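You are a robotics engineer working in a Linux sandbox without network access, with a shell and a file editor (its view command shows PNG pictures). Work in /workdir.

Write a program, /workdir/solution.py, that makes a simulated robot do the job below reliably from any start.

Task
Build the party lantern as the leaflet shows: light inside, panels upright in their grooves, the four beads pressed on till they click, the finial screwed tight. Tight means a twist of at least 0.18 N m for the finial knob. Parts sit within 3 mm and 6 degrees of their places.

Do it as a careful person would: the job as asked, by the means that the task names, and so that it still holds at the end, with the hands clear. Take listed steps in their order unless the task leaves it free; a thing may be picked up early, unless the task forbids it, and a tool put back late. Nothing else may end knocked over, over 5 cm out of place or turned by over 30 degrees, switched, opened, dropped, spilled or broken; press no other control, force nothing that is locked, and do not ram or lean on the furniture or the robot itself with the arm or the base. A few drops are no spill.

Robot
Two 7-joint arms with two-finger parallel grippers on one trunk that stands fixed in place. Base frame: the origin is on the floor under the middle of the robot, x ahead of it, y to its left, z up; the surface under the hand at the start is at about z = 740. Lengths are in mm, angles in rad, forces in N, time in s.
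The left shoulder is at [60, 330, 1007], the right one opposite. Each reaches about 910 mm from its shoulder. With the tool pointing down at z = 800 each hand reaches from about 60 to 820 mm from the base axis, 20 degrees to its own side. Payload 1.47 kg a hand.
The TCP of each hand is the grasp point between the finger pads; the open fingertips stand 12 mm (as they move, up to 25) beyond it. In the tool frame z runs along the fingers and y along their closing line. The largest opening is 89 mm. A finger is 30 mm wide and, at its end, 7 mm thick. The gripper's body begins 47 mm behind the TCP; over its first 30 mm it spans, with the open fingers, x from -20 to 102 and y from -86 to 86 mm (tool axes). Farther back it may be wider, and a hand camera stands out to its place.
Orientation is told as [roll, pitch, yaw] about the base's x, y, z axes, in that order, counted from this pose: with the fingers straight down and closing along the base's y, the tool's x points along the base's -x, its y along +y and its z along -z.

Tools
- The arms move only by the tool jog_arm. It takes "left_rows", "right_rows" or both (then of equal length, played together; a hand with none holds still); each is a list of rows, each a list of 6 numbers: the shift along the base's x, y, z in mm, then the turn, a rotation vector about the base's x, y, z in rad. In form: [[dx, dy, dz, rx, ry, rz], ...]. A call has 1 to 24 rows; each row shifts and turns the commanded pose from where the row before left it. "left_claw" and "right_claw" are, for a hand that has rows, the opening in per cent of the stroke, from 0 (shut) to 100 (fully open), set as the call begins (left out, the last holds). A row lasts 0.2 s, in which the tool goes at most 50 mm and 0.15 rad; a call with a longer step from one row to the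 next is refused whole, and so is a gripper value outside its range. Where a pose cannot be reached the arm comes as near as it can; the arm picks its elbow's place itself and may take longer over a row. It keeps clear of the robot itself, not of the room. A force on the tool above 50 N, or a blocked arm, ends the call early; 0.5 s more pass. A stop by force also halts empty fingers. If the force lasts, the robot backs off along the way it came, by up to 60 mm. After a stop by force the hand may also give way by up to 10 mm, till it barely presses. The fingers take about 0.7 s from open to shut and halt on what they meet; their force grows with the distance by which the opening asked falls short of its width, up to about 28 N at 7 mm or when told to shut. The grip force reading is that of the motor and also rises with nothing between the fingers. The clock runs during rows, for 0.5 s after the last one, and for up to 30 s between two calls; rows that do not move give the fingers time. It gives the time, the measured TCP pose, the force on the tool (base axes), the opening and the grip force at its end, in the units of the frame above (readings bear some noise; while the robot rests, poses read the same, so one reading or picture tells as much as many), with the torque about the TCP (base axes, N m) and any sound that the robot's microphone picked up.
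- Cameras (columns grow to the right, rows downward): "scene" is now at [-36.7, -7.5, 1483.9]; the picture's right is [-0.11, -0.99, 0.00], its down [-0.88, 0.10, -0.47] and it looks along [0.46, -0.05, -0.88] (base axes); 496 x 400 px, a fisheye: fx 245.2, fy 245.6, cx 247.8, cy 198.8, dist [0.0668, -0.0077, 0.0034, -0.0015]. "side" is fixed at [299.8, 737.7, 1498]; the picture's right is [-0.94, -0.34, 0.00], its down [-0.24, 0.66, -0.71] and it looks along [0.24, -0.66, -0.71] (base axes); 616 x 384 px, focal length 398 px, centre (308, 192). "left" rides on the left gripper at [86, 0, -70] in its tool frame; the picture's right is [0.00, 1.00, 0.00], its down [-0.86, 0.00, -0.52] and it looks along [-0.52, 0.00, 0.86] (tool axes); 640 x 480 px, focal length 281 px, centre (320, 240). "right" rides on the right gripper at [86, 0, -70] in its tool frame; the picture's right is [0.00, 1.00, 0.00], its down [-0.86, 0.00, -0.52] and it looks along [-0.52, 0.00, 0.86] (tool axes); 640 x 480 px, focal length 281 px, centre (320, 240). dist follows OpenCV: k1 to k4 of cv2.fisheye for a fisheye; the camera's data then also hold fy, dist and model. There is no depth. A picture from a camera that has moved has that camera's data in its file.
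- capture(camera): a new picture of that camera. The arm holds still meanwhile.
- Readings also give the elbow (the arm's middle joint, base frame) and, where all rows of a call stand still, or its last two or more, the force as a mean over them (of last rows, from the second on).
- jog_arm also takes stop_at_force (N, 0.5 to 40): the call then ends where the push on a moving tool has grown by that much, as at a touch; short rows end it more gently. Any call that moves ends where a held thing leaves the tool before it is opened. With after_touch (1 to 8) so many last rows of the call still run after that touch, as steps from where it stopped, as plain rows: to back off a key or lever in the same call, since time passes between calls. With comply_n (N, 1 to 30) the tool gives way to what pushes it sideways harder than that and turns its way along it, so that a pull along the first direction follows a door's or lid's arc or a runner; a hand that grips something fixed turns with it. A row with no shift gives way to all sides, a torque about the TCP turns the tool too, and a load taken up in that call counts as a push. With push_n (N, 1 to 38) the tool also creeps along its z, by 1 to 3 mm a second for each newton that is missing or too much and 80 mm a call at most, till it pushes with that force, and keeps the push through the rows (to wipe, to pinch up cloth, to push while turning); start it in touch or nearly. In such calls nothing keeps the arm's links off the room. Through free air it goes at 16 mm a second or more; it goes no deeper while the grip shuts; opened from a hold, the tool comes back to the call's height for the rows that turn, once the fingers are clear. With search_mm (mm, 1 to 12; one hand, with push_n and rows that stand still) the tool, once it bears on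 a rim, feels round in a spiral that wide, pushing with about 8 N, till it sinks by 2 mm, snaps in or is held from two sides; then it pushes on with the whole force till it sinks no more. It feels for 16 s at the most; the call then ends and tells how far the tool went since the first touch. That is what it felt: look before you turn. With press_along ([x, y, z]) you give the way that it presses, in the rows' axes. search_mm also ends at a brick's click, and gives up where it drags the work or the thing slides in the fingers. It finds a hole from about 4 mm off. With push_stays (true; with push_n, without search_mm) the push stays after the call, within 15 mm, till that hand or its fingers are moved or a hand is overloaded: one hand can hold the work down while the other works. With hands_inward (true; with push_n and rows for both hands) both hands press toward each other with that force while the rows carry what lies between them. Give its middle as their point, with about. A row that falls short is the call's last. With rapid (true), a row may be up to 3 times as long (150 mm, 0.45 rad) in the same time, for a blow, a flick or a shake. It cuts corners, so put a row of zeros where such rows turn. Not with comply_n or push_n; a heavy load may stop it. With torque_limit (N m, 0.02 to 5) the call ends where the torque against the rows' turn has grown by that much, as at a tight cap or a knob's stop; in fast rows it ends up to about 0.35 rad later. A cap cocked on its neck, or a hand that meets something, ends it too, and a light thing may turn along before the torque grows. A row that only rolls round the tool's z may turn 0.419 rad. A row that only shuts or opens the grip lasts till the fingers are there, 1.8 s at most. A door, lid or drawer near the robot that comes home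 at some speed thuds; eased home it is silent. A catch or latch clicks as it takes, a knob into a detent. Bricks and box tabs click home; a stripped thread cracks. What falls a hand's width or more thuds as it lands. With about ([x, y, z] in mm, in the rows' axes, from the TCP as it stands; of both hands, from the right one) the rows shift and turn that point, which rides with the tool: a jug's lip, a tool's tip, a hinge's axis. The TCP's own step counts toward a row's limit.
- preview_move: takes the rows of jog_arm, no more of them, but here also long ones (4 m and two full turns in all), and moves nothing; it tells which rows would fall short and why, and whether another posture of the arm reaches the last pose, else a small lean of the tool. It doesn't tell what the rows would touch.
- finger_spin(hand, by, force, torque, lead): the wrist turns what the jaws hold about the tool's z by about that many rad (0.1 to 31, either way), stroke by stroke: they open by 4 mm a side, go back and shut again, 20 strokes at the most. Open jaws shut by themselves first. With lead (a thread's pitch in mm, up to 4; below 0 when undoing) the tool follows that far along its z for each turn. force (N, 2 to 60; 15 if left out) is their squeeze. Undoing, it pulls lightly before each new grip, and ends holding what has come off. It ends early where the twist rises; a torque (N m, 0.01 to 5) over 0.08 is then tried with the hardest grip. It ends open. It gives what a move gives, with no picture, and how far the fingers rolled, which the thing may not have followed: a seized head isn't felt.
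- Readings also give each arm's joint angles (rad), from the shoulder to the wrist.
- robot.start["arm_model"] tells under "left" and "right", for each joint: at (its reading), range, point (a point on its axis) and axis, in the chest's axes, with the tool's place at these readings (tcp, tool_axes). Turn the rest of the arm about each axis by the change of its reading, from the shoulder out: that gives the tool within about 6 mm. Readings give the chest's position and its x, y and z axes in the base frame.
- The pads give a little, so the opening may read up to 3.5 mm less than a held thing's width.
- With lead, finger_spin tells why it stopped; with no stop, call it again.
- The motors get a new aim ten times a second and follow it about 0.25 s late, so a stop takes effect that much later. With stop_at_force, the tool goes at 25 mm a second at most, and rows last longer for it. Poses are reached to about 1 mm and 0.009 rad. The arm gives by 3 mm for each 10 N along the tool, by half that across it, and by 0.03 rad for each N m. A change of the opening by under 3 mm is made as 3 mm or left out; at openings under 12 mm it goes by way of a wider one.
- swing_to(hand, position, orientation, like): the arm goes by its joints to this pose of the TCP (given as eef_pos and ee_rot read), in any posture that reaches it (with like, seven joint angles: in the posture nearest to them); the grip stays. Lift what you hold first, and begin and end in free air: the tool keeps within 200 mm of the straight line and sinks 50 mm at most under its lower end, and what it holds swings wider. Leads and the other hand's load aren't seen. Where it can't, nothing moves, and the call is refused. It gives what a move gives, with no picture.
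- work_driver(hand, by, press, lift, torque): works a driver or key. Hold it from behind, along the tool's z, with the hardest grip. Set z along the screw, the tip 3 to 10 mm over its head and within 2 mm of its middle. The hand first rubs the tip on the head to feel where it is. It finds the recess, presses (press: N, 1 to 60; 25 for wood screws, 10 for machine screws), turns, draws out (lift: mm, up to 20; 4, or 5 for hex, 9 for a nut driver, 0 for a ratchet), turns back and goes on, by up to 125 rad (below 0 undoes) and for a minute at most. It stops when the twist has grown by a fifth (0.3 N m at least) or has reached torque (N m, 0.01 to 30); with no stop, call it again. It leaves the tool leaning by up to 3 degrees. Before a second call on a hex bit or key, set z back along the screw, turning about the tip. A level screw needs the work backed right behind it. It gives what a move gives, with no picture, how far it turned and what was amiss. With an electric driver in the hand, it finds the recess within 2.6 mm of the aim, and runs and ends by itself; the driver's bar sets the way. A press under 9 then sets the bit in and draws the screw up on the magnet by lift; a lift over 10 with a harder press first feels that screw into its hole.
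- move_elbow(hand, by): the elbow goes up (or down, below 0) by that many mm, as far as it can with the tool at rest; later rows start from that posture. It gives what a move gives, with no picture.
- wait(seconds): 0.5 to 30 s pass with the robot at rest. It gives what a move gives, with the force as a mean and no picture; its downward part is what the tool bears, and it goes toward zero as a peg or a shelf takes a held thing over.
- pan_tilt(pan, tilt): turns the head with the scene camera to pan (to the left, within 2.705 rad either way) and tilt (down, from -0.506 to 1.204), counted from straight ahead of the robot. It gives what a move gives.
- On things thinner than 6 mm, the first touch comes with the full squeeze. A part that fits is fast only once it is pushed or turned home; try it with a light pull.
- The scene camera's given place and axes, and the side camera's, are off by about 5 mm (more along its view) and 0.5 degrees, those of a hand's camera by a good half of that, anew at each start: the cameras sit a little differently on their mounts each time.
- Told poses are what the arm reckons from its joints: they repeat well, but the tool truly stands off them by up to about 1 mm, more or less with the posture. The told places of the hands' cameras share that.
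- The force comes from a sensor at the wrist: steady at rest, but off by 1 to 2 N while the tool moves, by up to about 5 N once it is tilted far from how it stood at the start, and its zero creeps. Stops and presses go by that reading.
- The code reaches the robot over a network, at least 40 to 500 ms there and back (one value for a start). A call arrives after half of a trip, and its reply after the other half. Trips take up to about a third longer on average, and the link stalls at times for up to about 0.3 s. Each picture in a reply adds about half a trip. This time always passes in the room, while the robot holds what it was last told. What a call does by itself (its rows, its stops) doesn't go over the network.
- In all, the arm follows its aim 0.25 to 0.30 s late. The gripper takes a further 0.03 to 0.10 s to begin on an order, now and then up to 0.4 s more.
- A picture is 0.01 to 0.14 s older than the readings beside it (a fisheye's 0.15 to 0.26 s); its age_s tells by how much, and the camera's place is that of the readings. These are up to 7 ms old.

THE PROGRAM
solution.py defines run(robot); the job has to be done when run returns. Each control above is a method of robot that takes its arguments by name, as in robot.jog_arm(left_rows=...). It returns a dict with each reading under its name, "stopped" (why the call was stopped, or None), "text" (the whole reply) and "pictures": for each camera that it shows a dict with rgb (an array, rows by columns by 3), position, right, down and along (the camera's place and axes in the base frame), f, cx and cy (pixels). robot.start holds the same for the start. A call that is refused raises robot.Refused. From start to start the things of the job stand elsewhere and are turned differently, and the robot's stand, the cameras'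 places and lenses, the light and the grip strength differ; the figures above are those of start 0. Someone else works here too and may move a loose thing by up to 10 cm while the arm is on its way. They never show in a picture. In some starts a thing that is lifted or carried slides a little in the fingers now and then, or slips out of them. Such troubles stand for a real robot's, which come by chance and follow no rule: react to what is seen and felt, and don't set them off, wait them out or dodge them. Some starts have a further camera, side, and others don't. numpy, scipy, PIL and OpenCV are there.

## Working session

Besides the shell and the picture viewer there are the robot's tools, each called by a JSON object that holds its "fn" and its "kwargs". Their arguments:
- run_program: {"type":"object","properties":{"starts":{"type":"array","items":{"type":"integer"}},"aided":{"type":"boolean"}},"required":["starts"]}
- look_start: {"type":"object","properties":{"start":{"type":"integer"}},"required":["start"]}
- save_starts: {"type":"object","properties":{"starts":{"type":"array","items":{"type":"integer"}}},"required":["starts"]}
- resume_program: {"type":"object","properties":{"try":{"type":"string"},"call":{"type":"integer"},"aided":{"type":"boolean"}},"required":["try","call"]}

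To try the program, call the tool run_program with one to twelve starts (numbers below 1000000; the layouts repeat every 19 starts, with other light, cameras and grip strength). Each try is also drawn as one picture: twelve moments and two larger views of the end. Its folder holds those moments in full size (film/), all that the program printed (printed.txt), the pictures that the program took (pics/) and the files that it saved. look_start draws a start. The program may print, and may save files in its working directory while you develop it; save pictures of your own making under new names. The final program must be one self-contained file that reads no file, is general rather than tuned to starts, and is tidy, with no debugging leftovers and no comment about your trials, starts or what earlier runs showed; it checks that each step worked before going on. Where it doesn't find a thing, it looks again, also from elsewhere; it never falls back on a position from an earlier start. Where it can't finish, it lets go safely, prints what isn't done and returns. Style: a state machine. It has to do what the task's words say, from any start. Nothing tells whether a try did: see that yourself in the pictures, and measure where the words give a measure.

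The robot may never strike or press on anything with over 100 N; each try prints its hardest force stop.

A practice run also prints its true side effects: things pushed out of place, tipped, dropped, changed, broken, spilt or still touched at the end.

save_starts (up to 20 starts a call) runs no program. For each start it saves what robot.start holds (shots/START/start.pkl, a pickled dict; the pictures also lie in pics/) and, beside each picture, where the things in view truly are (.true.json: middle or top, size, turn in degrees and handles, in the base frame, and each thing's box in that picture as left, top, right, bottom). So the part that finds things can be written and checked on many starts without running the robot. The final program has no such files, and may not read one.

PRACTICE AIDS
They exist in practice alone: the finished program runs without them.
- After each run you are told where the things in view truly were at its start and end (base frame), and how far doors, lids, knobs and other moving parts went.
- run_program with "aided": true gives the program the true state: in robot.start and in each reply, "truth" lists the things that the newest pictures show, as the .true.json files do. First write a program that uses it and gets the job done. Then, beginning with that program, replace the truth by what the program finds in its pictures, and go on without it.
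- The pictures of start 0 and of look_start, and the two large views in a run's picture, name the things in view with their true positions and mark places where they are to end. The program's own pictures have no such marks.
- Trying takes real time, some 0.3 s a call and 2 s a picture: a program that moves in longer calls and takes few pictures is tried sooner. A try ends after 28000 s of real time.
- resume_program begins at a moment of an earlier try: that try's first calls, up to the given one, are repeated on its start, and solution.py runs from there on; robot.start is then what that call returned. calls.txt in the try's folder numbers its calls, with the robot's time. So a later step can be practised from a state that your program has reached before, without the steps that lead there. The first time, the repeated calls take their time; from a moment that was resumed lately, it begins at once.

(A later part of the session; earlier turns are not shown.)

```bash
cd /workdir && cat src/e_arm.py src/f_scene.py
```

```text
# ------------------------------------------------------------------ the arms

class Trouble(Exception):
    """Something did not go as planned."""


def camera_of(shot):
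    left, _, right = np.linalg.svd(np.c_[shot["right"], shot["down"], shot["along"]])
    return pose(shot["position"], left @ right)


def lean_of(tool):
    """The turn that takes straight down to the tool's z."""
    return rotation_onto(-Z, tool[:3, 2])


class Arm:
    """One arm with its gripper and camera.  tool is the measured pose and aim the commanded one."""

    WRIST, OFFSET, UPPER, LOWER = 247.0, 76.0, 298.0, 351.0     # lengths of its links
    SPAN = 644.0
    PACE, SPIN = 45.0, 0.14                                     # the longest row
    GRAIN = np.array([0.55] * 3 + [0.006] * 3)                  # how nearly a pose can be reached

    def __init__(self, robot, side):
        self.robot, self.side, self.sign = robot, side, 1 if side == "left" else -1
        self.shoulder = np.array([60.0, 330.0 * self.sign, 1007.0])
        self.load, self.clicked = [], False     # load: the held shape, with its pose in the tool's frame
        self.read(robot.start)
        self.aim = self.tool
        self.told_mount = self.mount = inverse(self.tool) @ camera_of(robot.start["pictures"][side])

    def read(self, reply):
        axes = Rotation.from_euler("xyz", reply[f"{self.side}_ee_rot"]).as_matrix() @ DOWN
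        self.tool = pose(reply[f"{self.side}_eef_pos"], axes)
        self.opening = float(reply[f"{self.side}_opening"])
        self.force = np.array(reply[f"{self.side}_wrist_force"], float)
        last_joint = self.sign * reply[f"{self.side}_joint angles"][6]
        self.twist = last_joint + wrap(self.twist_of(self.tool) - last_joint)
        self.stopped, self.text = reply.get("stopped"), reply.get("text", "")
        self.clicked |= any(sound in str(reply.get("heard")) for sound in ("snap", "click"))

    def picture(self, shot):
        return Picture(shot, camera_of(shot) @ inverse(self.told_mount), self.mount, self.opening)

    def look(self):
        picture = self.picture(self.robot.capture(camera=self.side)["pictures"][self.side])
        self.tool = picture.tool
        return picture

    # ---- what the arm can reach

    def pivot(self, tool):
        """Where the forearm ends, counted from the shoulder."""
        axis = tool[:3, 2]
        wrist = tool[:3, 3] - self.WRIST * axis - self.shoulder
        return wrist - self.OFFSET * unit(wrist - (wrist @ axis) * axis)

    def span(self, tool):
        return float(np.linalg.norm(self.pivot(tool)))

    def forearm(self, tool):
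        """The forearm's pose, with the elbow up."""
        pivot = self.pivot(tool)
        span = np.linalg.norm(pivot)
        bend = math.acos(np.clip((span ** 2 + self.LOWER ** 2 - self.UPPER ** 2) / (2 * span * self.LOWER), -1, 1))
        along = turn(unit(np.cross(-pivot, Z)) * bend) @ -pivot
        return pose(self.shoulder + pivot, turn(rotation_onto(Z, along)))

    def bearing(self, tool):
        x, y, _ = tool[:3, 3] - self.WRIST * tool[:3, 2] - self.shoulder
        return math.atan2(y, x)

    def twist_of(self, tool):
        """The roll of the wrist, 0 with the camera away from the shoulder; it ends short of a half turn."""
        return wrap(yaw_of(tool[:3, :3] @ DOWN) - self.bearing(tool) - HALF)

    def posed(self, position, twist, lean=np.zeros(3)):
        yaw = twist + HALF + self.bearing(pose(position, turn(lean) @ DOWN))
        return pose(position, turn(lean) @ turn(Z * yaw) @ DOWN)

    def parking(self):
        """A pose out of the way."""
        return self.posed(np.array([300.0, 500.0 * self.sign, 1090.0]), np.clip(self.twist, -2, 2))

    def within_reach(self, tool):
        """The pose, drawn in toward the shoulder as far as need be."""
        for _ in range(100):
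            if self.span(tool) <= self.SPAN:
                break
            tool = shifted(tool, -4 * heading(self.bearing(tool)))
        return tool

    def strain(self, tool):
        """How awkward a pose is; infinite if it is out of reach."""
        span, twist = self.span(tool), self.twist_of(tool)
        if span > self.SPAN:
            return math.inf
        return float(2 * ramp(span, 590, self.SPAN) ** 2 + 2 * ramp(span, 220, 100) + 4 * ramp(abs(twist), 2.0, 3.0)
                     + 0.15 * abs(twist - self.twist) + 3 * np.linalg.norm(lean_of(tool))
                     + 8 * ramp(-self.sign * tool[1, 3], 80, 480))

    def sweep(self, start, goal, twist, count=None):
        """Poses from start, where the wrist has this twist, to goal, without rolling through its stop."""
        first = np.r_[start[:3, 3], twist + wrap(self.twist_of(start) - twist), lean_of(start)]
        change = np.r_[goal[:3, 3], self.twist_of(goal), lean_of(goal)] - first
        if count is None:
            roll = change[3] + wrap(self.bearing(goal) - self.bearing(start))
            angle = np.linalg.norm(np.r_[roll, change[4:]])
            count = math.ceil(max(np.linalg.norm(change[:3]) / self.PACE, angle / self.SPIN, 0.9) * 1.1)
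        return [self.posed(v[:3], v[3], v[4:]) for v in first + np.arange(1, count + 1)[:, None] / count * change]

    def can_follow(self, way):
        rows = [step_between(a, b).tolist() for a, b in zip([self.aim, *way], way)]
        return "fall short" not in self.robot.preview_move(**{f"{self.side}_rows": rows})["text"]

    # ---- moving

    def jog(self, rows, opening=None, **options):
        if opening is not None:
            options[f"{self.side}_claw"] = min(100.0, 100.0 * opening / STROKE)
        self.read(self.robot.jog_arm(**{f"{self.side}_rows": [list(map(float, row)) for row in rows]}, **options))
        for row in rows:
            self.aim = nudged(self.aim, row)
        off = step_between(self.aim, self.tool)
        self.aim = nudged(self.aim, off * (np.abs(off) > 3 * self.GRAIN))
        if self.stopped or "push_n" in options:
            self.aim = self.tool

    def follow(self, way, opening=None, **options):
        """Takes the tool through the poses; a repeated pose is a pause.  Gives whether it was stopped."""
        rows = []
        for a, b in zip([self.aim, *way], way):
            step = step_between(a, b)
            count = math.ceil(max(np.linalg.norm(step[:3]) / 49, np.linalg.norm(step[3:]) / 0.148, 0.9))
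            rows += [step / count] * count
        for first in range(0, len(rows), 24):
            self.jog(rows[first:first + 24], opening, **options)
            if self.stopped:
                return True
        return False

    def move(self, way, opening=None):
        """Follows a way through free air and makes sure of its last pose."""
        for part in (way, way[-1:]):
            if self.follow(part, opening):
                raise Trouble(f"the {self.side} arm was stopped: {self.stopped}")
            distance, angle = gap_between(self.tool, way[-1])
            if distance < 2.5 and angle < 0.02:
                return
        if distance > 6 or angle > 0.06:
            raise Trouble(f"the {self.side} arm fell short of its pose")

    def settle(self, held, goal, slack):
        """Trims the tool's pose till the held part is at the goal."""
        for _ in range(4):
            error = step_between(self.tool @ held, goal)
            error *= np.abs(error) > self.GRAIN * (1, 1, 3, 1, 1, 1) * slack
            if not error.any():
                return
            self.follow([nudged(self.aim @ held, error) @ inverse(held)])

    def lower(self, depth, force, careful=()):
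        """Goes straight down till it touches, slowly at the end and around the careful depths."""
        depths, done = [], 0.0
        while done < depth:
            ahead = min(d - done for d in (*careful, depth) if d + 4 > done)
            done = min(depth, done + np.clip(ahead - 6, 2, 40))
            depths.append(done)
        return self.follow([raised(self.aim, -d) for d in depths], stop_at_force=force)

    def press(self, force, seconds, **options):
        """Pushes straight down with this force."""
        self.jog(np.zeros((round(seconds / 0.2), 6)), push_n=force, press_along=[0, 0, -1], **options)

    def set_fingers(self, opening):
        self.jog(np.zeros((1, 6)), opening)

    def spin(self, angle, **options):
        reply = self.robot.finger_spin(hand=self.side, by=angle, **options)
        self.read(reply)
        self.rolled = reply["fingers rolled"]
        self.aim = self.tool


# ------------------------------------------------------------------ the scene

class Thing:
    """A loose part; it is sure once its height and tilt are known well enough to take it."""

    def __init__(self, kind, at, sure):
        self.kind, self.pose, self.sure = kind, at, sure

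    @property
    def middle(self):
        return apply(self.pose, self.kind.shape.middle)


def grid(centre, radius, step=4.0):
    """Level points around a centre, at the mat's height."""
    offsets = np.mgrid[-radius:radius + 1:step, -radius:radius + 1:step].reshape(2, -1).T
    offsets = offsets[np.hypot(*offsets.T) <= radius]
    return np.c_[offsets + centre[:2], np.full(len(offsets), MAT)]


class Scene:
    """Where the lantern, the loose parts and the things around them are."""

    SEEN, FOUND = 0.42, 0.5         # the support that confirms a known thing, and a new one

    def __init__(self):
        self.base, self.mat = upright((500, 0, MAT)), None
        self.built, self.lantern = [], BASE.shape
        self.fixtures, self.loose = [], []

    def bodies(self, without=None):
        return ([(self.lantern, self.base), *self.fixtures]
                + [(thing.kind.shape, thing.pose) for thing in self.loose if thing is not without])

    def missing(self, kind):
        return kind.count - sum(item.kind is kind for item in self.built + self.loose)

    def add_to_lantern(self, step):
        self.built.append(step)
        self.lantern = joined([(BASE.shape, np.eye(4))] + [(kind.shape, place) for kind, place in self.built])

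    # ---- the ground

    def beyond_mat(self, points):
        """How far the points lie outside the mat's outline; below 0 inside."""
        if self.mat is None:
            return np.full(len(points), -np.inf)
        over = np.abs(apply(inverse(self.mat), points)[:, :2] - MAT_MIDDLE) - MAT_HALF + MAT_CORNER
        return np.linalg.norm(np.maximum(over, 0), axis=1) + np.minimum(over.max(1), 0) - MAT_CORNER

    def ground(self, points, margin=0.0):
        return np.where(self.beyond_mat(points) < margin, MAT, TABLE)

    def headroom(self, shape, at, margin=0.0):
        points = apply(at, shape.wire)
        return float((points[:, 2] - self.ground(points, margin)).min())

    def spots(self, centre, radius):
        """Points on the mat and the table around a centre."""
        spots = grid(centre, radius)
        spots[:, 2] = self.ground(spots)
        return spots[self.beyond_mat(spots) < 220]

    def at_rest(self, kind, at):
        """The nearest pose in which the part stands or lies level on the ground."""
        middle, ups = apply(at, kind.shape.middle), []
        for rest, _ in kind.rests:
            for twin in kind.twins(at) if kind.period else [kind.twins(at)[0]]:
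                ups.append((rotation_onto(twin[:3, :3] @ rest[2, :3], Z), twin))
        lean, twin = min(ups, key=lambda item: np.linalg.norm(item[0]))
        at = pose(middle, turn(lean) @ twin[:3, :3]) @ pose(-kind.shape.middle)
        return raised(at, self.ground(middle[None])[0] - apply(at, kind.shape.corners)[:, 2].min())

    def stands_on_mat(self, kind, at):
        return (tilt_of(at) < 0.01 and abs(at[2, 3] - MAT) < 1.5
                and self.beyond_mat(apply(at, kind.shape.corners)).max() < 0)

    # ---- finding and following things

    def fit_resting(self, kind, guess, pictures, others):
        """Fits a loose part, level on the ground unless the pictures speak against that."""
        free = Fit(kind.shape, guess, pictures, [5, 5, 4, 0.2, 0.2, 0.2], others)
        level = max((Fit(kind.shape, self.at_rest(kind, at), pictures, [4, 4, 0.3, 0.002, 0.002, 0.2], others)
                     for at in (guess, free.pose)), key=lambda fit: fit.support)
        if level.support < free.support - 0.06:
            return free
        level.pose = self.at_rest(kind, level.pose)
        return level

    def candidates(self, kinds, pictures, spots, without=None):
        """Fits of the kinds near the spots, the best first."""
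        others = self.bodies(without)
        evidence, found = Evidence(pictures, others), []
        for kind in kinds:
            for guess in evidence.search(kind, spots, 0.35, kind.count + 3):
                fit = self.fit_resting(kind, guess, pictures, others)
                score = evidence.score(kind, fit.pose)[0]
                note("candidate", kind.name, guess, fit.pose, fit.support, fit.count, score)  #dev
                if fit.support > self.FOUND and score > 0.35 and fit.count > 20:
                    found.append((fit.support + 0.3 * score, kind, fit))
        return [item[1:] for item in sorted(found, key=lambda item: -item[0])]

    def find(self, groups, pictures, spots):
        """Adds missing parts that the pictures show; the kinds of one group may be taken for each other."""
        for group in groups:
            if any(self.missing(kind) for kind in group):
                for kind, fit in self.candidates(group, pictures, spots):
                    overlap = min(clearance(kind.shape, fit.pose, *body, 1.0) for body in self.bodies())
                    if self.missing(kind) and overlap > -3:
                        self.loose.append(Thing(kind, fit.pose, self.stands_on_mat(kind, fit.pose)))
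                        note("found", kind.name, fit.pose, fit.support)  #dev

    def find_lantern(self, pictures, radius, held=()):
        """Seeks the lantern around its last place by the widest part on its top."""
        kind, place = [(BASE, np.eye(4)), *(step for step in self.built if step.kind in (FRAME, LARGE_ROOF))][-1]
        others, spots = [*self.bodies()[1:], *held], grid(self.base[:3, 3], radius) + place[:3, 3]
        fits = [Fit(self.lantern, BASE.nearest(at @ inverse(place), self.base), pictures,
                    [8, 8, 4, 0.01, 0.01, 0.1], others, reaches=(12, 8, 5, 3, 2))
                for at in Evidence(pictures, others).search(kind, spots, 0.2, 4)]
        note("find lantern", *[item for fit in fits for item in (fit.pose, fit.support)])  #dev
        best = max(fits, key=lambda fit: fit.support, default=None)
        if best is None or best.support < self.FOUND:
            return False
        self.base = upright((*best.pose[:2, 3], MAT), yaw_of(best.pose))
        return True

    def find_store(self, pictures):
        """Finds the rows of posts and panels, which also tell where the mat lies."""
        others = self.bodies()
        spots = grid(self.base[:3, 3], 420, 6.0)
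        fits = [Fit(STORE.shape, guess, pictures, [6, 6, 0.5, 0.002, 0.002, 0.04], others)
                for guess in Evidence(pictures, others).search(STORE, spots, most=3)]
        note("store", *[item for fit in fits for item in (fit.pose, fit.support)])  #dev
        best = max(fits, key=lambda fit: fit.support, default=None)
        if best is None or best.support < 0.35:
            return False
        self.mat = upright((*best.pose[:2, 3], MAT), yaw_of(best.pose))
        self.fixtures += [(HOLDERS[kind], self.mat @ place) for kind, place in STORED]
        self.loose += [Thing(kind, self.mat @ place, True) for kind, place in STORED]
        return True

    def find_leaflet(self, pictures):
        spots = grid(self.base[:3, 3], 480, 8.0) + Z * (TABLE - MAT)
        for at in Evidence(pictures, self.bodies()).search(LEAFLET, spots, 0.55, 1):
            self.fixtures.append((LEAFLET.shape, at))
            note("leaflet", at)  #dev

    def track(self, thing, picture):
        """Follows a loose part into a new picture; gives whether it is still about there."""
        fit = Fit(thing.kind.shape, thing.pose, [picture], [3, 3, 0.4, 0.001, 0.001, 0.1], self.bodies(thing))
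        note("track", thing.kind.name, fit.pose, fit.support, fit.count, "moved", apart(fit.pose, thing.pose))  #dev
        if fit.support > self.SEEN:
            thing.pose = raised(fit.pose, thing.pose[2, 3] - fit.pose[2, 3])
        return fit.support > self.SEEN

    def fit_held(self, shape, held, touch, picture):
        """Fits a part in the fingers; it may have slid there, or swung about the point of touch."""
        tool, others = picture.tool, self.bodies()
        best = Fit(shape, tool @ held, [picture], [1.0, 0.4, 1.0, 0.004, 1e-4, 0.004], others, tool[:3, :3],
                   (6, 4, 3, 2))
        needed, pivot = best.support + 0.1, tool @ pose(Z * touch)
        note("held", inverse(tool) @ best.pose, best.support, best.count)  #dev
        for slide in (0, 6, 14) if needed < 0.9 else ():
            for swing in (0, -0.2, 0.2):
                guess = raised(pivot, -slide) @ pose(axes=turn(Y * swing)) @ inverse(pivot) @ tool @ held
                fit = Fit(shape, guess, [picture], [4, 0.6, 4, 0.02, 0.15, 0.02], others, tool[:3, :3])
                if fit.support > needed and fit.count > 0.6 * best.count:
                    best, needed = fit, fit.support
                    note("slid", inverse(tool) @ best.pose, best.support, best.count)  #dev
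        return best

    def track_lantern(self, pictures, held=()):
        guess = upright((*self.base[:2, 3], MAT), yaw_of(self.base))
        fit = Fit(self.lantern, guess, pictures, [2, 2, 0.6, 0.002, 0.002, 0.02], [*self.bodies()[1:], *held],
                  reaches=(6, 4, 3, 2))
        note("lantern", fit.pose, fit.support, fit.count)  #dev
        if fit.support > self.SEEN:
            self.base = fit.pose
        return fit.support > self.SEEN


class Obstacles:
    """Bodies to keep clear of."""

    def __init__(self, bodies):
        self.bodies = bodies
        corners = [apply(at, shape.corners) for shape, at in bodies]
        self.lows, self.highs = np.array([c.min(0) for c in corners]), np.array([c.max(0) for c in corners])

    def room(self, bodies, limit):
        """How near the bodies come to any obstacle, up to limit."""
        least = limit
        for shape, at in bodies:
            corners = apply(at, shape.corners)
            near = ((self.lows < corners.max(0) + limit) & (self.highs > corners.min(0) - limit)).all(1)
            for index in np.flatnonzero(near):
                least = min(least, clearance(shape, at, *self.bodies[index], limit))
        return least
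```

```bash
cd /workdir && cat src/g_plan.py src/z_dev.py build.py
```

```text
# ------------------------------------------------------------------ planning

GAP = 14.0          # how much wider than a part the fingers open
HOVER = 8.0         # a part is lined up this far above the lantern's top

Hold = namedtuple("Hold", "cost lean tool")         # tool is the tool's pose in the part's frame
End = namedtuple("End", "cost part lift")           # a part's pose, left or reached by a straight lift
Plan = namedtuple("Plan", "arm thing hold pick put seats")


@functools.lru_cache(maxsize=None)
def holds_of(kind):
    """The ways to hold a kind of part; the first has the tool on the part's axis."""
    grip, holds = GRIPS[kind], []
    fingers, rest = hand_shapes(round(grip.width + 3))
    for lean in np.radians([0, 10, 20, 30] + [45, 60, 70, 80, 90] * (len(kind.rests) > 1)):
        pads = [(edge, bite) for edge in (0, 4, 8) for bite in (grip.bite, 5)]
        if not lean:
            pads = [(edge, grip.bite) for edge in ((0,) if kind.period else (0, -8, 8))]
        for side in (1, -1) if lean else (1,):
            axes = turn(Y * side * lean) @ DOWN
            for slide in grip.slides:
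                for edge, bite in pads:
                    tool = pose(grip.touch + X * slide + axes @ (side * edge, 0, bite - tip_reach(grip.width)), axes)
                    if (clearance(fingers, tool, kind.shape, np.eye(4), 2) > 0.7
                            and clearance(rest, tool, kind.shape, np.eye(4), 5) > 3):
                        holds.append(Hold(0.05 * abs(edge) + 0.1 * (grip.bite - bite) + 0.02 * abs(slide), lean, tool))
    return holds


class Planner:
    """Chooses an arm and a hold for a part, and ways through the air."""

    def __init__(self, scene, arms):
        self.scene, self.arms, self.working = scene, arms, None

    def hand_over_to(self, arm):
        """Makes this the working arm, once the other one is out of the way."""
        for other in self.arms:
            if other is not arm:
                self.park(other)
        self.working = arm

    def park(self, arm):
        if apart(arm.tool, arm.parking()) > 20:
            self.working = arm
            arm.move(self.route(arm, arm.parking(), arm.opening))

    def obstacles(self, without=None):
        return Obstacles(self.scene.bodies(without))

    def crowding(self, arm, tool, width, obstacles):
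        """How cramped the hand is on its way straight down to this pose; infinite if it has no room."""
        fingers, rest = hand_shapes(round(width + GAP))
        if (self.scene.headroom(hand_shapes(round(width))[0], tool, 1.5) < 0.6
                or self.scene.headroom(fingers, tool, 1.5) < 0.6 or self.scene.headroom(rest, tool, 3) < 6):
            return math.inf
        way = [raised(tool, height) for height in (0, 15, 35, 70)]
        near = obstacles.room([(fingers, at) for at in way], 7)
        if near < 0.6:
            return math.inf
        far = obstacles.room([(rest, at) for at in way] + [(FOREARM, arm.forearm(tool))], 15)
        return math.inf if far < 4 else float(3 * ramp(near, 7, 0) + 3 * ramp(far, 15, 3))

    @staticmethod
    def ranked(arm, hold, ends):
        """The ends that the arm reaches with this hold, the easiest first, as (cost, end)."""
        costs = [(end.cost + arm.strain(end.part @ hold.tool), end) for end in ends
                 if arm.span(raised(end.part, end.lift) @ hold.tool) <= arm.SPAN]
        return sorted((item for item in costs if item[0] < math.inf), key=lambda item: item[0])

    def easiest(self, arm, hold, ranked, width, obstacles, banned):
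        best = (math.inf, None)
        for cost, end in ranked:
            tool = end.part @ hold.tool
            if cost >= best[0]:
                break
            if not any(other is arm and np.less(gap_between(tool, at), (40, 0.2)).all() for other, at in banned):
                best = min(best, (cost + self.crowding(arm, tool, width, obstacles), end), key=lambda item: item[0])
        return best

    def transfer(self, thing, holds, puts, seats):
        """The easiest plan that takes the thing to one of puts(hold), or None."""
        kind, obstacles, queue, banned = thing.kind, self.obstacles(thing), [], []
        top, width = apply(thing.pose, kind.shape.corners)[:, 2].max(), GRIPS[kind].width
        fingers = hand_shapes(round(width + GAP))[0]
        for hold in holds:
            picks = [End(0.0, twin, max(45.0, top + 20 - apply(twin @ hold.tool, fingers.corners)[:, 2].min()))
                     for twin in kind.twins(thing.pose)
                     if abs(twin[2, 1]) < 0.6 and (twin @ hold.tool)[2, 2] < -0.4]
            for arm in self.arms:
                ends = [self.ranked(arm, hold, picks)]
                ends.append(self.ranked(arm, hold, puts(hold)) if ends[0] else [])
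                if all(ends):
                    own = hold._replace(cost=hold.cost + 0.5 * (arm is not self.working))
                    queue.append((own.cost + ends[0][0][0] + ends[1][0][0], len(queue), arm, own, ends, None))
        heapq.heapify(queue)
        while queue and len(banned) < 20:
            cost, order, arm, hold, ends, plan = heapq.heappop(queue)
            if plan is None:
                pick = self.easiest(arm, hold, ends[0], width, obstacles, banned)
                put = self.easiest(arm, hold, ends[1], width, obstacles, banned) if pick[1] else pick
                if put[1]:
                    plan = Plan(arm, thing, hold, pick[1], put[1], seats)
                    heapq.heappush(queue, (hold.cost + pick[0] + put[0], order, arm, hold, ends, plan))
                continue
            self.hand_over_to(arm)
            beyond = self.beyond_reach(plan)
            note("plan", kind.name, arm.side, cost, "lean", math.degrees(hold.lean), hold.cost, plan.pick.part @ hold.tool, plan.put.part @ hold.tool, "ok" if beyond is None else "no")  #dev
            if beyond is None:
                return plan
            banned.append((arm, beyond))
            queue = [item[:5] + (None,) for item in queue] + [(cost, order, arm, hold, ends, None)]
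            heapq.heapify(queue)
        return None

    @staticmethod
    def beyond_reach(plan):
        """Asks the robot; gives the first of the plan's two tool poses that it can't reach."""
        arm, way = plan.arm, []
        at, twist = arm.aim, arm.twist
        for end in (plan.pick, plan.put):
            tool = end.part @ plan.hold.tool
            hover = raised(tool, end.lift)
            level = max(at[2, 3], hover[2, 3])
            sweep = arm.sweep(raised(at, level - at[2, 3]), raised(hover, level - hover[2, 3]), twist, 6)
            way += [*map(arm.within_reach, sweep), hover, tool, hover]
            if not arm.can_follow(way):
                return tool
            at, twist = hover, arm.twist_of(hover)
        return None

    def free_spots(self, thing, most=5):
        """Roomy places on the mat, well apart from each other."""
        scene, obstacles = self.scene, self.obstacles(thing)
        spots = grid(apply(scene.mat, (*MAT_MIDDLE, 0)), 400, 25.0)
        room = -scene.beyond_mat(spots) + 10
        for low, high in zip(obstacles.lows, obstacles.highs):
            outside = np.maximum(low - spots, spots - high)[:, :2].clip(0)
            room = np.minimum(room, np.linalg.norm(outside, axis=1))
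        worth = np.minimum(room, 90) - 0.03 * np.linalg.norm(spots - thing.middle, axis=1)
        chosen = []
        for index in np.argsort(-worth):
            if (len(chosen) < most and room[index] > thing.kind.shape.high[0] + 20
                    and all(np.linalg.norm(spots[index] - spot) > 70 for spot in chosen)):
                chosen.append(spots[index])
        return chosen

    def set_downs(self, kind, hold, spots, poses):
        """Ends that leave the part on one of the spots, turned as one of the (cost, pose) pairs."""
        fingers, ends = hand_shapes(round(GRIPS[kind].width))[0], []
        for cost, at in poses:
            foot = apply(at, kind.shape.corners)[:, 2].min()
            drop = max(0.0, foot + 1.5 - apply(at @ hold.tool, fingers.corners)[:, 2].min())
            if drop < 5 and (at @ hold.tool)[2, 2] < -0.4:
                ends += [End(cost + 0.3 * drop, upright(spot + Z * (drop - foot), yaw) @ at, 40.0)
                         for spot in spots for yaw in np.arange(0, FULL, FULL / 12)]
        return ends

    def to_lantern(self, thing, place):
        kind, scene = thing.kind, self.scene
        lift = scene.lantern.high[2] + HOVER - place[2, 3]
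        ends = [End(0.0, twin, lift) for twin in kind.twins(scene.base @ place)]
        holds = [hold for hold in holds_of(kind) if hold.lean < (0.8 if kind is POST else 0.55)]
        return self.transfer(thing, holds[:1] if kind is FINIAL else holds, lambda hold: ends, True)

    def to_its_foot(self, thing):
        """Stands the part on a free spot; a squat one rights itself from a slant."""
        kind, spots = thing.kind, self.free_spots(thing)
        slants = (0.0,) if kind.period else (0.0, 0.17, -0.17, 0.32, -0.32, 0.47, -0.47)
        poses = [(5 * abs(slant), pose(axes=turn(Y * slant))) for slant in slants]
        return self.transfer(thing, holds_of(kind), lambda hold: self.set_downs(kind, hold, spots, poses), False)

    def to_a_better_place(self, thing):
        """Lays the part on a free spot as it lies now, but turned another way."""
        kind, spots = thing.kind, self.free_spots(thing)
        poses = [(0.0, pose(axes=turn(Y * side * QUARTER))) for side in (1, -1)]
        return self.transfer(thing, holds_of(kind), lambda hold: self.set_downs(kind, hold, spots, poses), False)

    def route(self, arm, goal, opening):
        """A way up, across and down to the goal; a long one passes higher than the lantern's top."""
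        other = next(other for other in self.arms if other is not arm)
        obstacles = Obstacles(self.scene.bodies() + [(PALM, other.tool), (FOREARM, other.forearm(other.tool))])
        carried = [*arm.load, *((shape, np.eye(4)) for shape in hand_shapes(round(opening)))]
        start = arm.aim
        floor = MAT + (self.scene.lantern.high[2] if apart(start, goal) > 130 else 15)
        wanted = 18 if apart(start, goal) > 20 or gap_between(start, goal)[1] > 0.3 else 4

        def room(tool):
            bodies = [(shape, tool @ at) for shape, at in carried]
            above = min(apply(at, shape.corners)[:, 2].min() for shape, at in bodies) - floor
            return above if above < wanted else obstacles.room(bodies + [(FOREARM, arm.forearm(tool))], 20)

        for level in np.arange(max(start[2, 3], goal[2, 3]), 1250, 20):
            first, last = (raised(at, level - at[2, 3]) for at in (start, goal))
            across = [arm.within_reach(at) for at in [first, *arm.sweep(first, last, arm.twist)]]
            if all(room(at) >= wanted for at in across[::-1]):
                rises, sinks = (int(level - at[2, 3] > 3) for at in (start, goal))
                return across[:1] * (2 * rises) + across[1:] + across[-1:] * sinks + [goal]
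        raise Trouble(f"the {arm.side} arm has no free way")

    def view(self, arm, point, height, twist):
        """A pose from which the arm's camera sees the point well, at least this high above it."""
        tool = arm.posed(point + Z * height, twist)
        obstacles, hand = self.obstacles(), hand_shapes(round(STROKE))
        for extra in range(0, 300, 15):
            at = arm.within_reach(shifted(tool, Z * extra + tool[:3, 0] * (0.45 * (height + extra) - 55)))
            if obstacles.room([(shape, at) for shape in hand], 25) >= 25:
                break
        return at


# ---- development only
import pickle as _pk, time as _tm, io as _io, os as _os, base64 as _b64, traceback as _tb
_LOG = open('log.txt', 'w', buffering=1)
_KINDS = {k.name: k for k in (BASE, LIGHT, POST, PANEL, FRAME, BEAD, LARGE_ROOF, SMALL_ROOF, FINIAL, STORE, LEAFLET)}
_SHAPES = {'s:' + n: k.shape for n, k in _KINDS.items()}
_SHAPES.update({'h:' + k.name: s for k, s in HOLDERS.items()})
def _fmt(a):
    if isinstance(a, np.ndarray) and a.shape == (4, 4):
        ax = a[:3, :3] @ DOWN if a[2, 2] < -0.3 else a[:3, :3]
        return '(%.1f,%.1f,%.1f y%.1f t%.1f)' % (*a[:3, 3], math.degrees(yaw_of(ax)), math.degrees(tilt_of(ax)))
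    if isinstance(a, np.ndarray): return '[' + ' '.join('%.3g' % v if abs(v) < 1 else '%.1f' % v for v in a.round(3)) + ']'
    if isinstance(a, (float, np.floating)): return '%.2f' % a
    return str(a)
def note(*a): print('    ', *map(_fmt, a), file=_LOG)
class _P(_pk.Pickler):
    def persistent_id(s, o):
        if isinstance(o, Kind): return 'k:' + o.name
        if isinstance(o, _Robot): return 'robot'
        if isinstance(o, Shape):
            for n, x in _SHAPES.items():
                if x is o: return n
            return 'lantern'
        if isinstance(o, Picture): return 'none'
        if isinstance(o, type) and globals().get(o.__name__) is o and o is not Counter: return 'c:' + o.__name__
class _U(_pk.Unpickler):
    def persistent_load(s, i): return globals()[i[2:]] if i[:2] == 'c:' else _KINDS[i[2:]] if i[:2] == 'k:' else s.robot if i == 'robot' else _SHAPES.get(i)
_STATES = {}
def mark(b):
    r = b.robot
    print('==', b.state, 'call', r.n, 'clock %.0f' % r.clock, 'real %.0f' % (_tm.time() - r.t0), 'cpu %.0f' % _tm.process_time(), b.todo[0].kind.name if b.todo else '', len(b.todo), 'tries', b.tries, file=_LOG)
    f = _io.BytesIO(); _P(f).dump(b); _STATES[(r.n, b.state)] = f.getvalue(); _pk.dump(_STATES, open('states.pkl', 'wb'))
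    if STOP(b): raise SystemExit
class _Robot:
    def __init__(s, r, n=0): s.r, s.start, s.Refused, s.n, s.clock, s.t0, s.keys, s.seen = r, r.start, r.Refused, n, 0, _tm.time(), set(r.start), {}
    def __getattr__(s, name):
        def call(**k):
            s.n += 1
            args = {a: (_fmt(np.sum(v, 0)) + 'x%d' % len(v) if a.endswith('rows') else _fmt(v)) for a, v in k.items()}
            line = '%d %s %s' % (s.n, name, ' '.join('%s=%s' % kv for kv in args.items()))
            try: r = getattr(s.r, name)(**k)
            except Exception as e:
                print(line, 'REFUSED', e, file=_LOG); raise
            h = 'left' if 'left_rows' in k or k.get('hand') == 'left' else 'right'
            if name == 'preview_move': line += ' -> ' + r['text'][:300].replace('\n', ' ')
            elif h + '_eef_pos' in r:
                s.clock = r['clock']
                line += ' -> t%.1f %s %s F%s T%s o%.1f j7 %.2f' % (s.clock, _fmt(np.array(r[h + '_eef_pos'])), _fmt(np.array(r[h + '_ee_rot'])), _fmt(np.array(r[h + '_wrist_force'])), _fmt(np.array(r[h + '_ft_torque'])), r[h + '_opening'], r[h + '_joint angles'][6])
                if r.get('stopped'): line += ' STOP ' + r['stopped'][:70]
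                extra = [l for l in r['text'].split('\n') if l.strip() and not l.startswith(('clock', 'left_', 'right_', 'chest', 'head pan', 'stopped'))]
                if extra: line += ' TEXT ' + ' / '.join(extra)[:500]
                new = {a: r[a] for a in r if a not in s.keys and a not in ('stopped', 'truth', 'text', 'pictures')}
                if new: line += ' KEYS ' + str(new)[:300]
            print(line, file=_LOG)
            if name == 'capture' and r.get('truth'):
                T = r['truth']; T = T.get('things', T) if isinstance(T, dict) else T
                rows = ['%s %s y%.1f t%.1f' % (t['name'], t.get('centre'), t.get('yaw', 0), t.get('tilt', 0)) for t in T]
                fresh = [x for x in rows if x not in s.seen]; s.seen.update(dict.fromkeys(rows))
                if fresh: print('     TRUTH', ' | '.join(fresh), file=_LOG)
            return r
        return call
def run(robot):
    if RESUME:
        n, data = RESUME
        r = _Robot(robot, n); u = _U(_io.BytesIO(_b64.b64decode(data))); u.robot = r; b = u.load()
        built, b.scene.built, b.scene.lantern = b.scene.built, [], BASE.shape
        for st in built: b.scene.add_to_lantern(st)
        PATCH(b)
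    else: b = Builder(_Robot(robot))
    try: b.run()
    except SystemExit: print('stopped for development')
    except Exception:
        _tb.print_exc(file=_LOG); print(_tb.format_exc()[-700:])
"""build.py [final] [--stop EXPR] [--resume RUN CALL [STATE]] [--patch CODE]"""
import glob,sys,argparse,pickle,base64
a=argparse.ArgumentParser(); a.add_argument('final',nargs='?'); a.add_argument('--stop',default='False'); a.add_argument('--resume',nargs='+'); a.add_argument('--patch',default='pass'); a=a.parse_args()
s=''.join(open(f).read() for f in sorted(glob.glob('/workdir/src/[a-y]_*.py')))
if a.final: s=''.join(l for l in s.splitlines(True) if not l.rstrip().endswith('#dev'))
else:
    s+=open('/workdir/src/z_dev.py').read()+f'def STOP(b): return {a.stop}\ndef PATCH(b):\n    {a.patch}\n'
    if a.resume:
        S=pickle.load(open(f'/workdir/runs/{a.resume[0]}/states.pkl','rb')); k=[k for k in S if k[0]==int(a.resume[1]) and (len(a.resume)<3 or k[1]==a.resume[2])][0]; print(k)
        s+=f'RESUME=({k[0]},{base64.b64encode(S[k])!r})\n'
    else: s+='RESUME=None\n'
compile(s,'solution.py','exec'); open('/workdir/solution.py','w').write(s); print(len(s.splitlines()),'lines')
```

```bash
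cd /workdir && cat src/h_build.py
```

```text
# ------------------------------------------------------------------ the state machine

class Builder:
    """Each state is a method that does its share of the work and gives the next state."""

    TRIES = 10          # for each part
    HOME = 2.5          # how near a part has to be to its place
    TWIST = 0.25        # N m, for the finial

    def __init__(self, robot):
        self.robot, self.scene = robot, Scene()
        self.arms = [Arm(robot, "left"), Arm(robot, "right")]
        self.planner = Planner(self.scene, self.arms)
        self.state, self.todo, self.tries = "begin", list(STEPS), 0
        self.unmeasured, self.views = list(self.arms), []
        self.thing = self.plan = self.lost_at = None
        self.afterwards = None

    def run(self):
        while self.state:
            mark(self)  #dev
            try:
                self.state = getattr(self, self.state)()
            except (Trouble, self.robot.Refused) as trouble:
                print(f"{self.state}: {trouble}")
                note("TROUBLE", trouble)  #dev
                self.tries += 1
                self.state = "recover" if self.tries < self.TRIES + 4 and self.state != "finish" else None
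        left = Counter(step.kind.name for step in self.todo)
        print("Not done: " + ", ".join(f"{name} ({count})" for name, count in left.items()) if left
              else "The lantern is built.")

    # ---- helpers

    @property
    def arm(self):
        return self.planner.working

    @property
    def step(self):
        return self.todo[0]

    @property
    def width(self):
        return GRIPS[self.thing.kind].width

    @property
    def held(self):
        """The held part's pose in the tool's frame, or None."""
        return self.plan.arm.load[0][1] if self.plan and self.plan.arm.load else None

    @held.setter
    def held(self, at):
        self.plan.arm.load = [] if at is None else [(self.thing.kind.shape, at)]

    def travel(self, arm, goal, opening=None):
        self.planner.hand_over_to(arm)
        arm.move(self.planner.route(arm, goal, max(arm.opening, opening or 0)), opening)

    def look_at(self, point, height, twist=None, arm=None):
        if arm is None:
            arm = min((arm for arm in self.arms if not arm.load),
                      key=lambda a: np.linalg.norm(point - a.shoulder) - 150 * (a is self.arm))
        if twist is None:
            twist = float(np.clip(arm.twist, -2, 2))
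        self.travel(arm, self.planner.view(arm, point, height, twist), STROKE)
        return arm.look()

    def look_again(self, point, height):
        """Looks at the point from another side."""
        return self.look_at(point, height, self.arm.twist - math.copysign(1.6, self.arm.twist), self.arm)

    def seek(self, pictures, centre, radius):
        self.scene.find(([LARGE_ROOF], [FRAME], [SMALL_ROOF], [LIGHT], [POST], [FINIAL, BEAD]), pictures,
                        self.scene.spots(centre, radius))

    def lose(self, thing):
        self.lost_at = thing.middle
        self.scene.loose.remove(thing)
        return "choose"

    def holding(self):
        return abs(self.plan.arm.opening - self.width) < min(5.0, 0.6 * self.width)

    def see_held(self):
        """Takes a picture, and measures in it how the part sits in the fingers."""
        if not self.holding():
            raise Trouble(f"the {self.thing.kind.name} has left the fingers")
        picture = self.arm.look()
        fit = self.scene.fit_held(self.thing.kind.shape, self.held, tip_reach(self.width) - 8, picture)
        if fit.support > 0.35:
            held, planned = inverse(picture.tool) @ fit.pose, inverse(self.plan.hold.tool)
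            self.held = pose(held[:3, 3], planned[:3, :3]) if gap_between(held, planned)[1] < 0.02 else held
        return picture

    def sees_lantern(self, picture):
        """Measures where the lantern stands, which may have been pushed."""
        scene, held = self.scene, [(shape, picture.tool @ at) for shape, at in self.arm.load]
        return scene.track_lantern([picture], held) or (scene.find_lantern([picture], 130, held)
                                                        and scene.track_lantern([picture], held))

    def goal(self):
        """The pose in which the part is to be left."""
        if not self.plan.seats:
            return self.plan.put.part
        depth = RIMS[self.thing.kind][0]
        entry = self.scene.base @ raised(self.step.place, depth)
        return self.thing.kind.nearest(upright(entry[:3, 3] - Z * depth, yaw_of(entry)), self.plan.put.part)

    def short_by(self):
        """How far the held part is above its place."""
        return (self.plan.arm.tool @ self.held)[2, 3] - self.goal()[2, 3]

    def let_go(self):
        """Opens the fingers and lifts them off the part."""
        arm, thing = self.arm, self.thing
        thing.pose, thing.sure, self.held = arm.tool @ self.held, False, None
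        self.scene.loose.append(thing)
        arm.set_fingers(self.width + GAP)
        arm.move([raised(arm.aim, 15), arm.within_reach(raised(arm.aim, 55))])

    # ---- states: finding

    def begin(self):
        """Finds the base in the first pictures, or else by looking over the table."""
        if self.scene.find_lantern([arm.picture(self.robot.start["pictures"][arm.side]) for arm in self.arms], 400):
            return "measure"
        self.afterwards = "measure"
        return "relocate"

    def relocate(self):
        """Looks for the lantern from above, further and further from its last place."""
        scene = self.scene
        for shift in ((0, 0), (-90, 90), (-90, -90), (60, 200), (60, -200), (-150, 300), (-150, -300)):
            point = np.r_[scene.base[:2, 3] + shift, MAT]
            if scene.find_lantern([self.look_at(point, scene.lantern.high[2] + 80)], 400):
                return self.afterwards
        self.tries += 3
        raise Trouble("the lantern is not in view")

    def measure(self):
        """Measures one arm's camera on the base, and has it look over its side of the kit."""
        scene, arm = self.scene, self.unmeasured[0]
        views, side = [], math.copysign(1, arm.twist)
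        for twist in (1.9, 0.3, -1.4):
            views.append(self.look_at(scene.base[:3, 3], 195, side * twist, arm))
        if not scene.find_lantern(views[-1:], 140):
            self.tries, self.afterwards = self.tries + 1, "choose"
            return "relocate"
        base, support = calibrate(views, scene.base, [])
        note("calibrated", arm.side, base, support, step_between(arm.told_mount, views[0].mount) * [1, 1, 1, 1e3, 1e3, 1e3])  #dev
        if support < 0.5:
            raise Trouble("the views of the base don't agree")
        scene.base, arm.mount = base, views[0].mount
        views += [self.look_at(base[:3, 3] + (-60, across * arm.sign, 0), 215, None, arm) for across in (200, 380)]
        self.views += views
        self.unmeasured.remove(arm)
        return "choose"

    def take_stock(self):
        """Finds the mat, the leaflet and the parts in the pictures taken so far."""
        scene = self.scene
        if not scene.find_store(self.views):
            self.views = [self.look_at(scene.base[:3, 3] + 230 * heading(self.tries + k * FULL / 6), 220)
                          for k in range(6)]
            raise Trouble("the posts and panels were not found")
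        scene.find_leaflet(self.views)
        self.seek(self.views, apply(scene.mat, (*MAT_MIDDLE, 0)), 520)
        self.views, self.tries = [], 0
        return "choose"

    def search(self):
        """Looks where a part was last seen, and then all over the mat and around it."""
        scene, kind = self.scene, self.step.kind
        points = [apply(scene.mat, (*(MAT_MIDDLE + (x, y)), 0)) for x in (-130, 110) for y in range(-380, 381, 190)]
        point = np.r_[(self.arm.tool[:3, 3] if self.lost_at is None else self.lost_at)[:2], MAT]
        while True:
            pictures = []
            for look in (self.look_at, self.look_again):
                pictures.append(look(point, 165))
                self.seek(pictures, point, 260)
                if any(thing.kind is kind for thing in scene.loose):
                    self.lost_at = None
                    return "choose"
            if not points:
                self.tries += 4
                raise Trouble(f"the {kind.name} was not found")
            points.sort(key=lambda p: -np.linalg.norm(p - point))
            point = points.pop()

    def inspect(self):
        """Looks closely, from two sides, at a part that lies or leans."""
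        scene, thing = self.scene, self.thing
        point = np.r_[thing.middle[:2], MAT]
        pictures = [self.look_at(point, 90), self.look_again(point, 90)]
        fits = [(thing.kind, scene.fit_resting(thing.kind, thing.pose, pictures, scene.bodies(thing)))]
        if fits[0][1].support < 0.7:
            kinds = [kind for kind in (FINIAL, BEAD) if scene.missing(kind) and thing.kind in (FINIAL, BEAD)]
            fits += scene.candidates({thing.kind, *kinds}, pictures, scene.spots(point, 24), thing)
        kind, fit = max(fits, key=lambda item: item[1].support)
        note("inspected", kind.name, fit.pose, fit.support, fit.count, "headroom", scene.headroom(kind.shape, fit.pose))  #dev
        if fit.support < scene.SEEN:
            self.tries += 1
            return self.lose(thing)
        thing.kind, thing.pose, thing.sure = kind, fit.pose, True
        return "choose"

    def choose(self):
        """Picks a part for the next step, and plans how to move it."""
        if not self.todo or self.tries >= self.TRIES:
            return "finish"
        if self.unmeasured or self.scene.mat is None:
            return "measure" if self.unmeasured else "take_stock"
        planner, place = self.planner, self.step.place
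        things = [thing for thing in self.scene.loose if thing.kind is self.step.kind]
        if not things:
            return "search"
        target = self.scene.base @ place
        things.sort(key=lambda t: (t is not self.thing, tilt_of(t.pose) > 0.5, abs(t.pose[0, 3] - target[0, 3])))
        for self.thing in things:
            if not self.thing.sure:
                return "inspect"
            self.plan = (planner.to_lantern(self.thing, place) or planner.to_its_foot(self.thing)
                         or planner.to_a_better_place(self.thing))
            if self.plan:
                return "approach"
        self.tries += 2
        raise Trouble(f"there is no way to take the {self.step.kind.name}")

    # ---- states: taking

    def approach(self):
        """Goes above the part, and makes sure that it still is where it was."""
        plan, thing = self.plan, self.thing
        self.travel(plan.arm, raised(plan.pick.part, plan.pick.lift) @ plan.hold.tool, self.width + GAP)
        self.tries += 1
        if not self.scene.track(thing, self.arm.look()):
            return self.lose(thing)
        distance, angle = gap_between(thing.kind.nearest(thing.pose, plan.pick.part), plan.pick.part)
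        if distance > 4 or angle > 0.15:
            thing.sure = self.scene.stands_on_mat(thing.kind, thing.pose)
            return "choose"
        return "grasp"

    def grasp(self):
        """Feels down around the part, closes on it and lifts it."""
        arm, plan, thing = self.arm, self.plan, self.thing
        part = thing.kind.nearest(thing.pose, plan.pick.part)
        hover = raised(part, plan.pick.lift) @ plan.hold.tool
        arm.move([raised(hover, -10)])
        if arm.lower(plan.pick.lift - 10, 6):
            if arm.tool[2, 3] > hover[2, 3] - plan.pick.lift + 2.5:
                raise Trouble(f"the fingers met something beside the {thing.kind.name}")
            arm.follow([raised(arm.tool, 1.5)])
        if not self.scene.track(thing, arm.look()) or apart(thing.pose, part) > 3.5:
            raise Trouble(f"the {thing.kind.name} is not between the fingers")
        arm.set_fingers(0)
        if not self.holding():
            raise Trouble(f"the fingers closed to {arm.opening:.0f} mm on the {thing.kind.name}")
        held = inverse(plan.hold.tool)
        held[[0, 2], 3] = (inverse(arm.tool) @ thing.kind.nearest(thing.pose, part))[[0, 2], 3]
        self.held = held
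        self.scene.loose.remove(thing)
        if arm.follow([raised(arm.aim, 12), raised(arm.aim, 28)], stop_at_force=20):
            raise Trouble(f"the {thing.kind.name} did not come up")
        arm.move([hover])
        self.see_held()
        return "carry"

    def carry(self):
        arm = self.plan.arm
        hover = raised(self.goal(), self.plan.put.lift) @ inverse(self.held)
        if self.plan.seats and arm.span(hover) > arm.SPAN + 4:
            return "take_back"
        self.travel(arm, hover)
        return "line_up" if self.plan.seats else "set_down"

    def take_back(self):
        self.plan = self.plan._replace(put=self.plan.pick, seats=False)
        return "carry"

    def set_down(self):
        """Leaves the part on the mat, to be taken again with a better hold."""
        arm, put = self.arm, self.plan.put
        self.see_held()
        arm.move([raised(put.part, put.lift - 10) @ inverse(self.held)])
        if arm.lower(put.lift - 10, 4):
            arm.follow([raised(arm.tool, 1.0)])
        self.let_go()
        self.thing.pose = self.scene.at_rest(self.thing.kind, self.thing.pose)
        return "choose"

    # ---- states: placing

    def line_up(self):
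        """Brings the held part exactly over its place, as the hand's camera sees both."""
        arm = self.arm
        for _ in range(3):
            if not self.sees_lantern(self.see_held()):
                self.tries, self.afterwards = self.tries + 1, "carry"
                return "relocate" if self.tries < self.TRIES else "take_back"
            wanted = raised(self.goal(), self.plan.put.lift)
            error = step_between(arm.tool @ self.held, wanted)
            note("error", error * [1, 1, 1, 1e3, 1e3, 1e3])  #dev
            if np.abs(error[:2]).max() > 12 or np.abs(error[3:]).max() > 0.15:
                self.tries += 1
                return "carry" if self.tries < self.TRIES else "take_back"
            arm.settle(self.held, wanted, 1.0 if self.thing.kind in (POST, PANEL, FINIAL) else 1.4)
            note("settled", step_between(arm.tool @ self.held, wanted) * [1, 1, 1, 1e3, 1e3, 1e3])  #dev
            if np.abs(error[:2]).max() < 2.5 and np.abs(error[3:]).max() < 0.025:
                break
        return "seat"

    def seat(self):
        """Lowers the part till it is home, feeling for the way in where it meets a rim."""
        arm, kind = self.arm, self.thing.kind
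        enough = {BEAD: 9.5, FINIAL: 9.5}.get(kind, self.HOME)
        arm.clicked = False
        for _ in range(4):
            depth = self.short_by()
            arm.lower(depth + 2.5, 6, [depth - rim for rim in RIMS[kind]])
            note("lowered", self.short_by(), arm.force)  #dev
            seen = self.sees_lantern(self.see_held())
            note("seated", self.short_by())  #dev
            if self.short_by() < enough:
                return {BEAD: "click", FINIAL: "screw"}.get(kind, "release")
            if not seen or apart(arm.tool @ self.held, self.goal()) > 4.5:
                break
            arm.press(10, 0.4, search_mm=3)
            note("searched", self.short_by(), arm.force)  #dev
            if self.short_by() > depth - 2 and depth < self.plan.put.lift - 4:
                break
        raise Trouble(f"the {kind.name} stops {self.short_by():.0f} mm short of its place")

    def click(self):
        """Presses the bead on as hard as the fingers can hold it."""
        if not self.arm.clicked:
            self.arm.press(17, 1.6)
            note("pressed", self.short_by(), self.arm.force, self.arm.clicked)  #dev
        if self.short_by() > 5:
            raise Trouble("the bead does not go onto its rod")
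        self.let_go()
        return "check" if self.arm.clicked else "press_home"

    def press_home(self):
        """Presses the bead on with the shut fingertips, harder each time, till it clicks."""
        arm, axes = self.arm, self.arm.aim[:3, :3]
        self.sees_lantern(arm.look())
        top = self.goal()[:3, 3] + Z * BEAD.shape.high[2]
        arm.move([arm.aim, pose(top + Z * 14 - axes[:, 2] * tip_reach(0), axes)], 0)
        arm.lower(16, 4, [8])
        for force in (24, 31, 38):
            if not arm.clicked:
                arm.press(force, 1.6)
                note("pressed", force, arm.tool[2, 3] + axes[2, 2] * tip_reach(0) - top[2], arm.force, arm.clicked)  #dev
        arm.move([raised(arm.aim, 15), arm.within_reach(raised(arm.aim, 55))], self.width + GAP)
        return "check"

    def screw(self):
        for _ in range(6):
            self.arm.spin(31, force=20, torque=self.TWIST, lead=1.25)
            note("spun", self.short_by(), self.arm.force, self.arm.text[-600:].replace("\n", " / "))  #dev
            self.arm.look()
            if self.arm.stopped or self.arm.rolled < 12:
                break
        return "release"

    def release(self):
        self.let_go()
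        return "check"

    def check(self):
        """Looks whether the part sits in its place; if it doesn't, it is taken up again."""
        scene, thing, kind = self.scene, self.thing, self.thing.kind
        picture = self.arm.look() if self.afterwards != "check" else self.look_at(self.goal()[:3, 3], 150)
        self.afterwards = None
        if not self.sees_lantern(picture) and self.tries < self.TRIES:
            self.tries, self.afterwards = self.tries + 1, "check"
            return "relocate"
        place, others = kind.nearest(scene.base @ self.step.place, thing.pose), scene.bodies(thing)
        fit = max((Fit(kind.shape, raised(place, height), [picture], [0.5, 0.5, 3, 0.01, 0.01, 0.02], others)
                   for height in (0, *RIMS[kind])), key=lambda fit: fit.support)
        note("checked", inverse(place) @ fit.pose, fit.support, fit.count)  #dev
        distance, angle = gap_between(place, fit.pose)
        if fit.support < scene.FOUND:
            self.tries += 1
            return "choose"
        if distance > self.HOME + 0.5 or angle > 0.07:
            thing.pose, thing.sure = fit.pose, True
            raise Trouble(f"the {kind.name} is {distance:.0f} mm off its place")
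        scene.loose.remove(thing)
        scene.add_to_lantern(self.todo.pop(0))
        self.tries, self.thing = 0, None
        return "choose"

    # ---- states: trouble and the end

    def recover(self):
        """Gets the hand clear, and goes on from what it finds between its fingers."""
        arm = self.arm
        if arm is None:
            return "choose"
        if self.held is not None:
            self.planner.working = arm = self.plan.arm
            if self.holding():
                over_place = apart(arm.tool @ self.held, self.goal()) < 20
                rise = self.plan.put.lift - self.short_by() if over_place else 30
                if not arm.follow([arm.within_reach(raised(arm.aim, max(rise, 5)))], stop_at_force=15):
                    return "carry" if self.tries < self.TRIES or not self.plan.seats else "take_back"
            self.let_go()
            if self.plan.seats and apart(self.thing.pose, self.goal()) < 20:
                return "check"
            self.lost_at = self.thing.middle
            self.scene.loose.remove(self.thing)
            return "choose"
        if self.thing in self.scene.loose and apart(self.thing.pose, self.scene.base) > 90:
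            self.thing.sure = False
            arm.set_fingers(max(arm.opening, self.width + GAP))
        arm.move([arm.within_reach(raised(arm.aim, np.clip(1000 - arm.aim[2, 3], 5, 70)))])
        return "choose"

    def finish(self):
        """Takes the hands away from the work."""
        for arm in self.arms:
            self.planner.park(arm)


def run(robot):
    Builder(robot).run()
```

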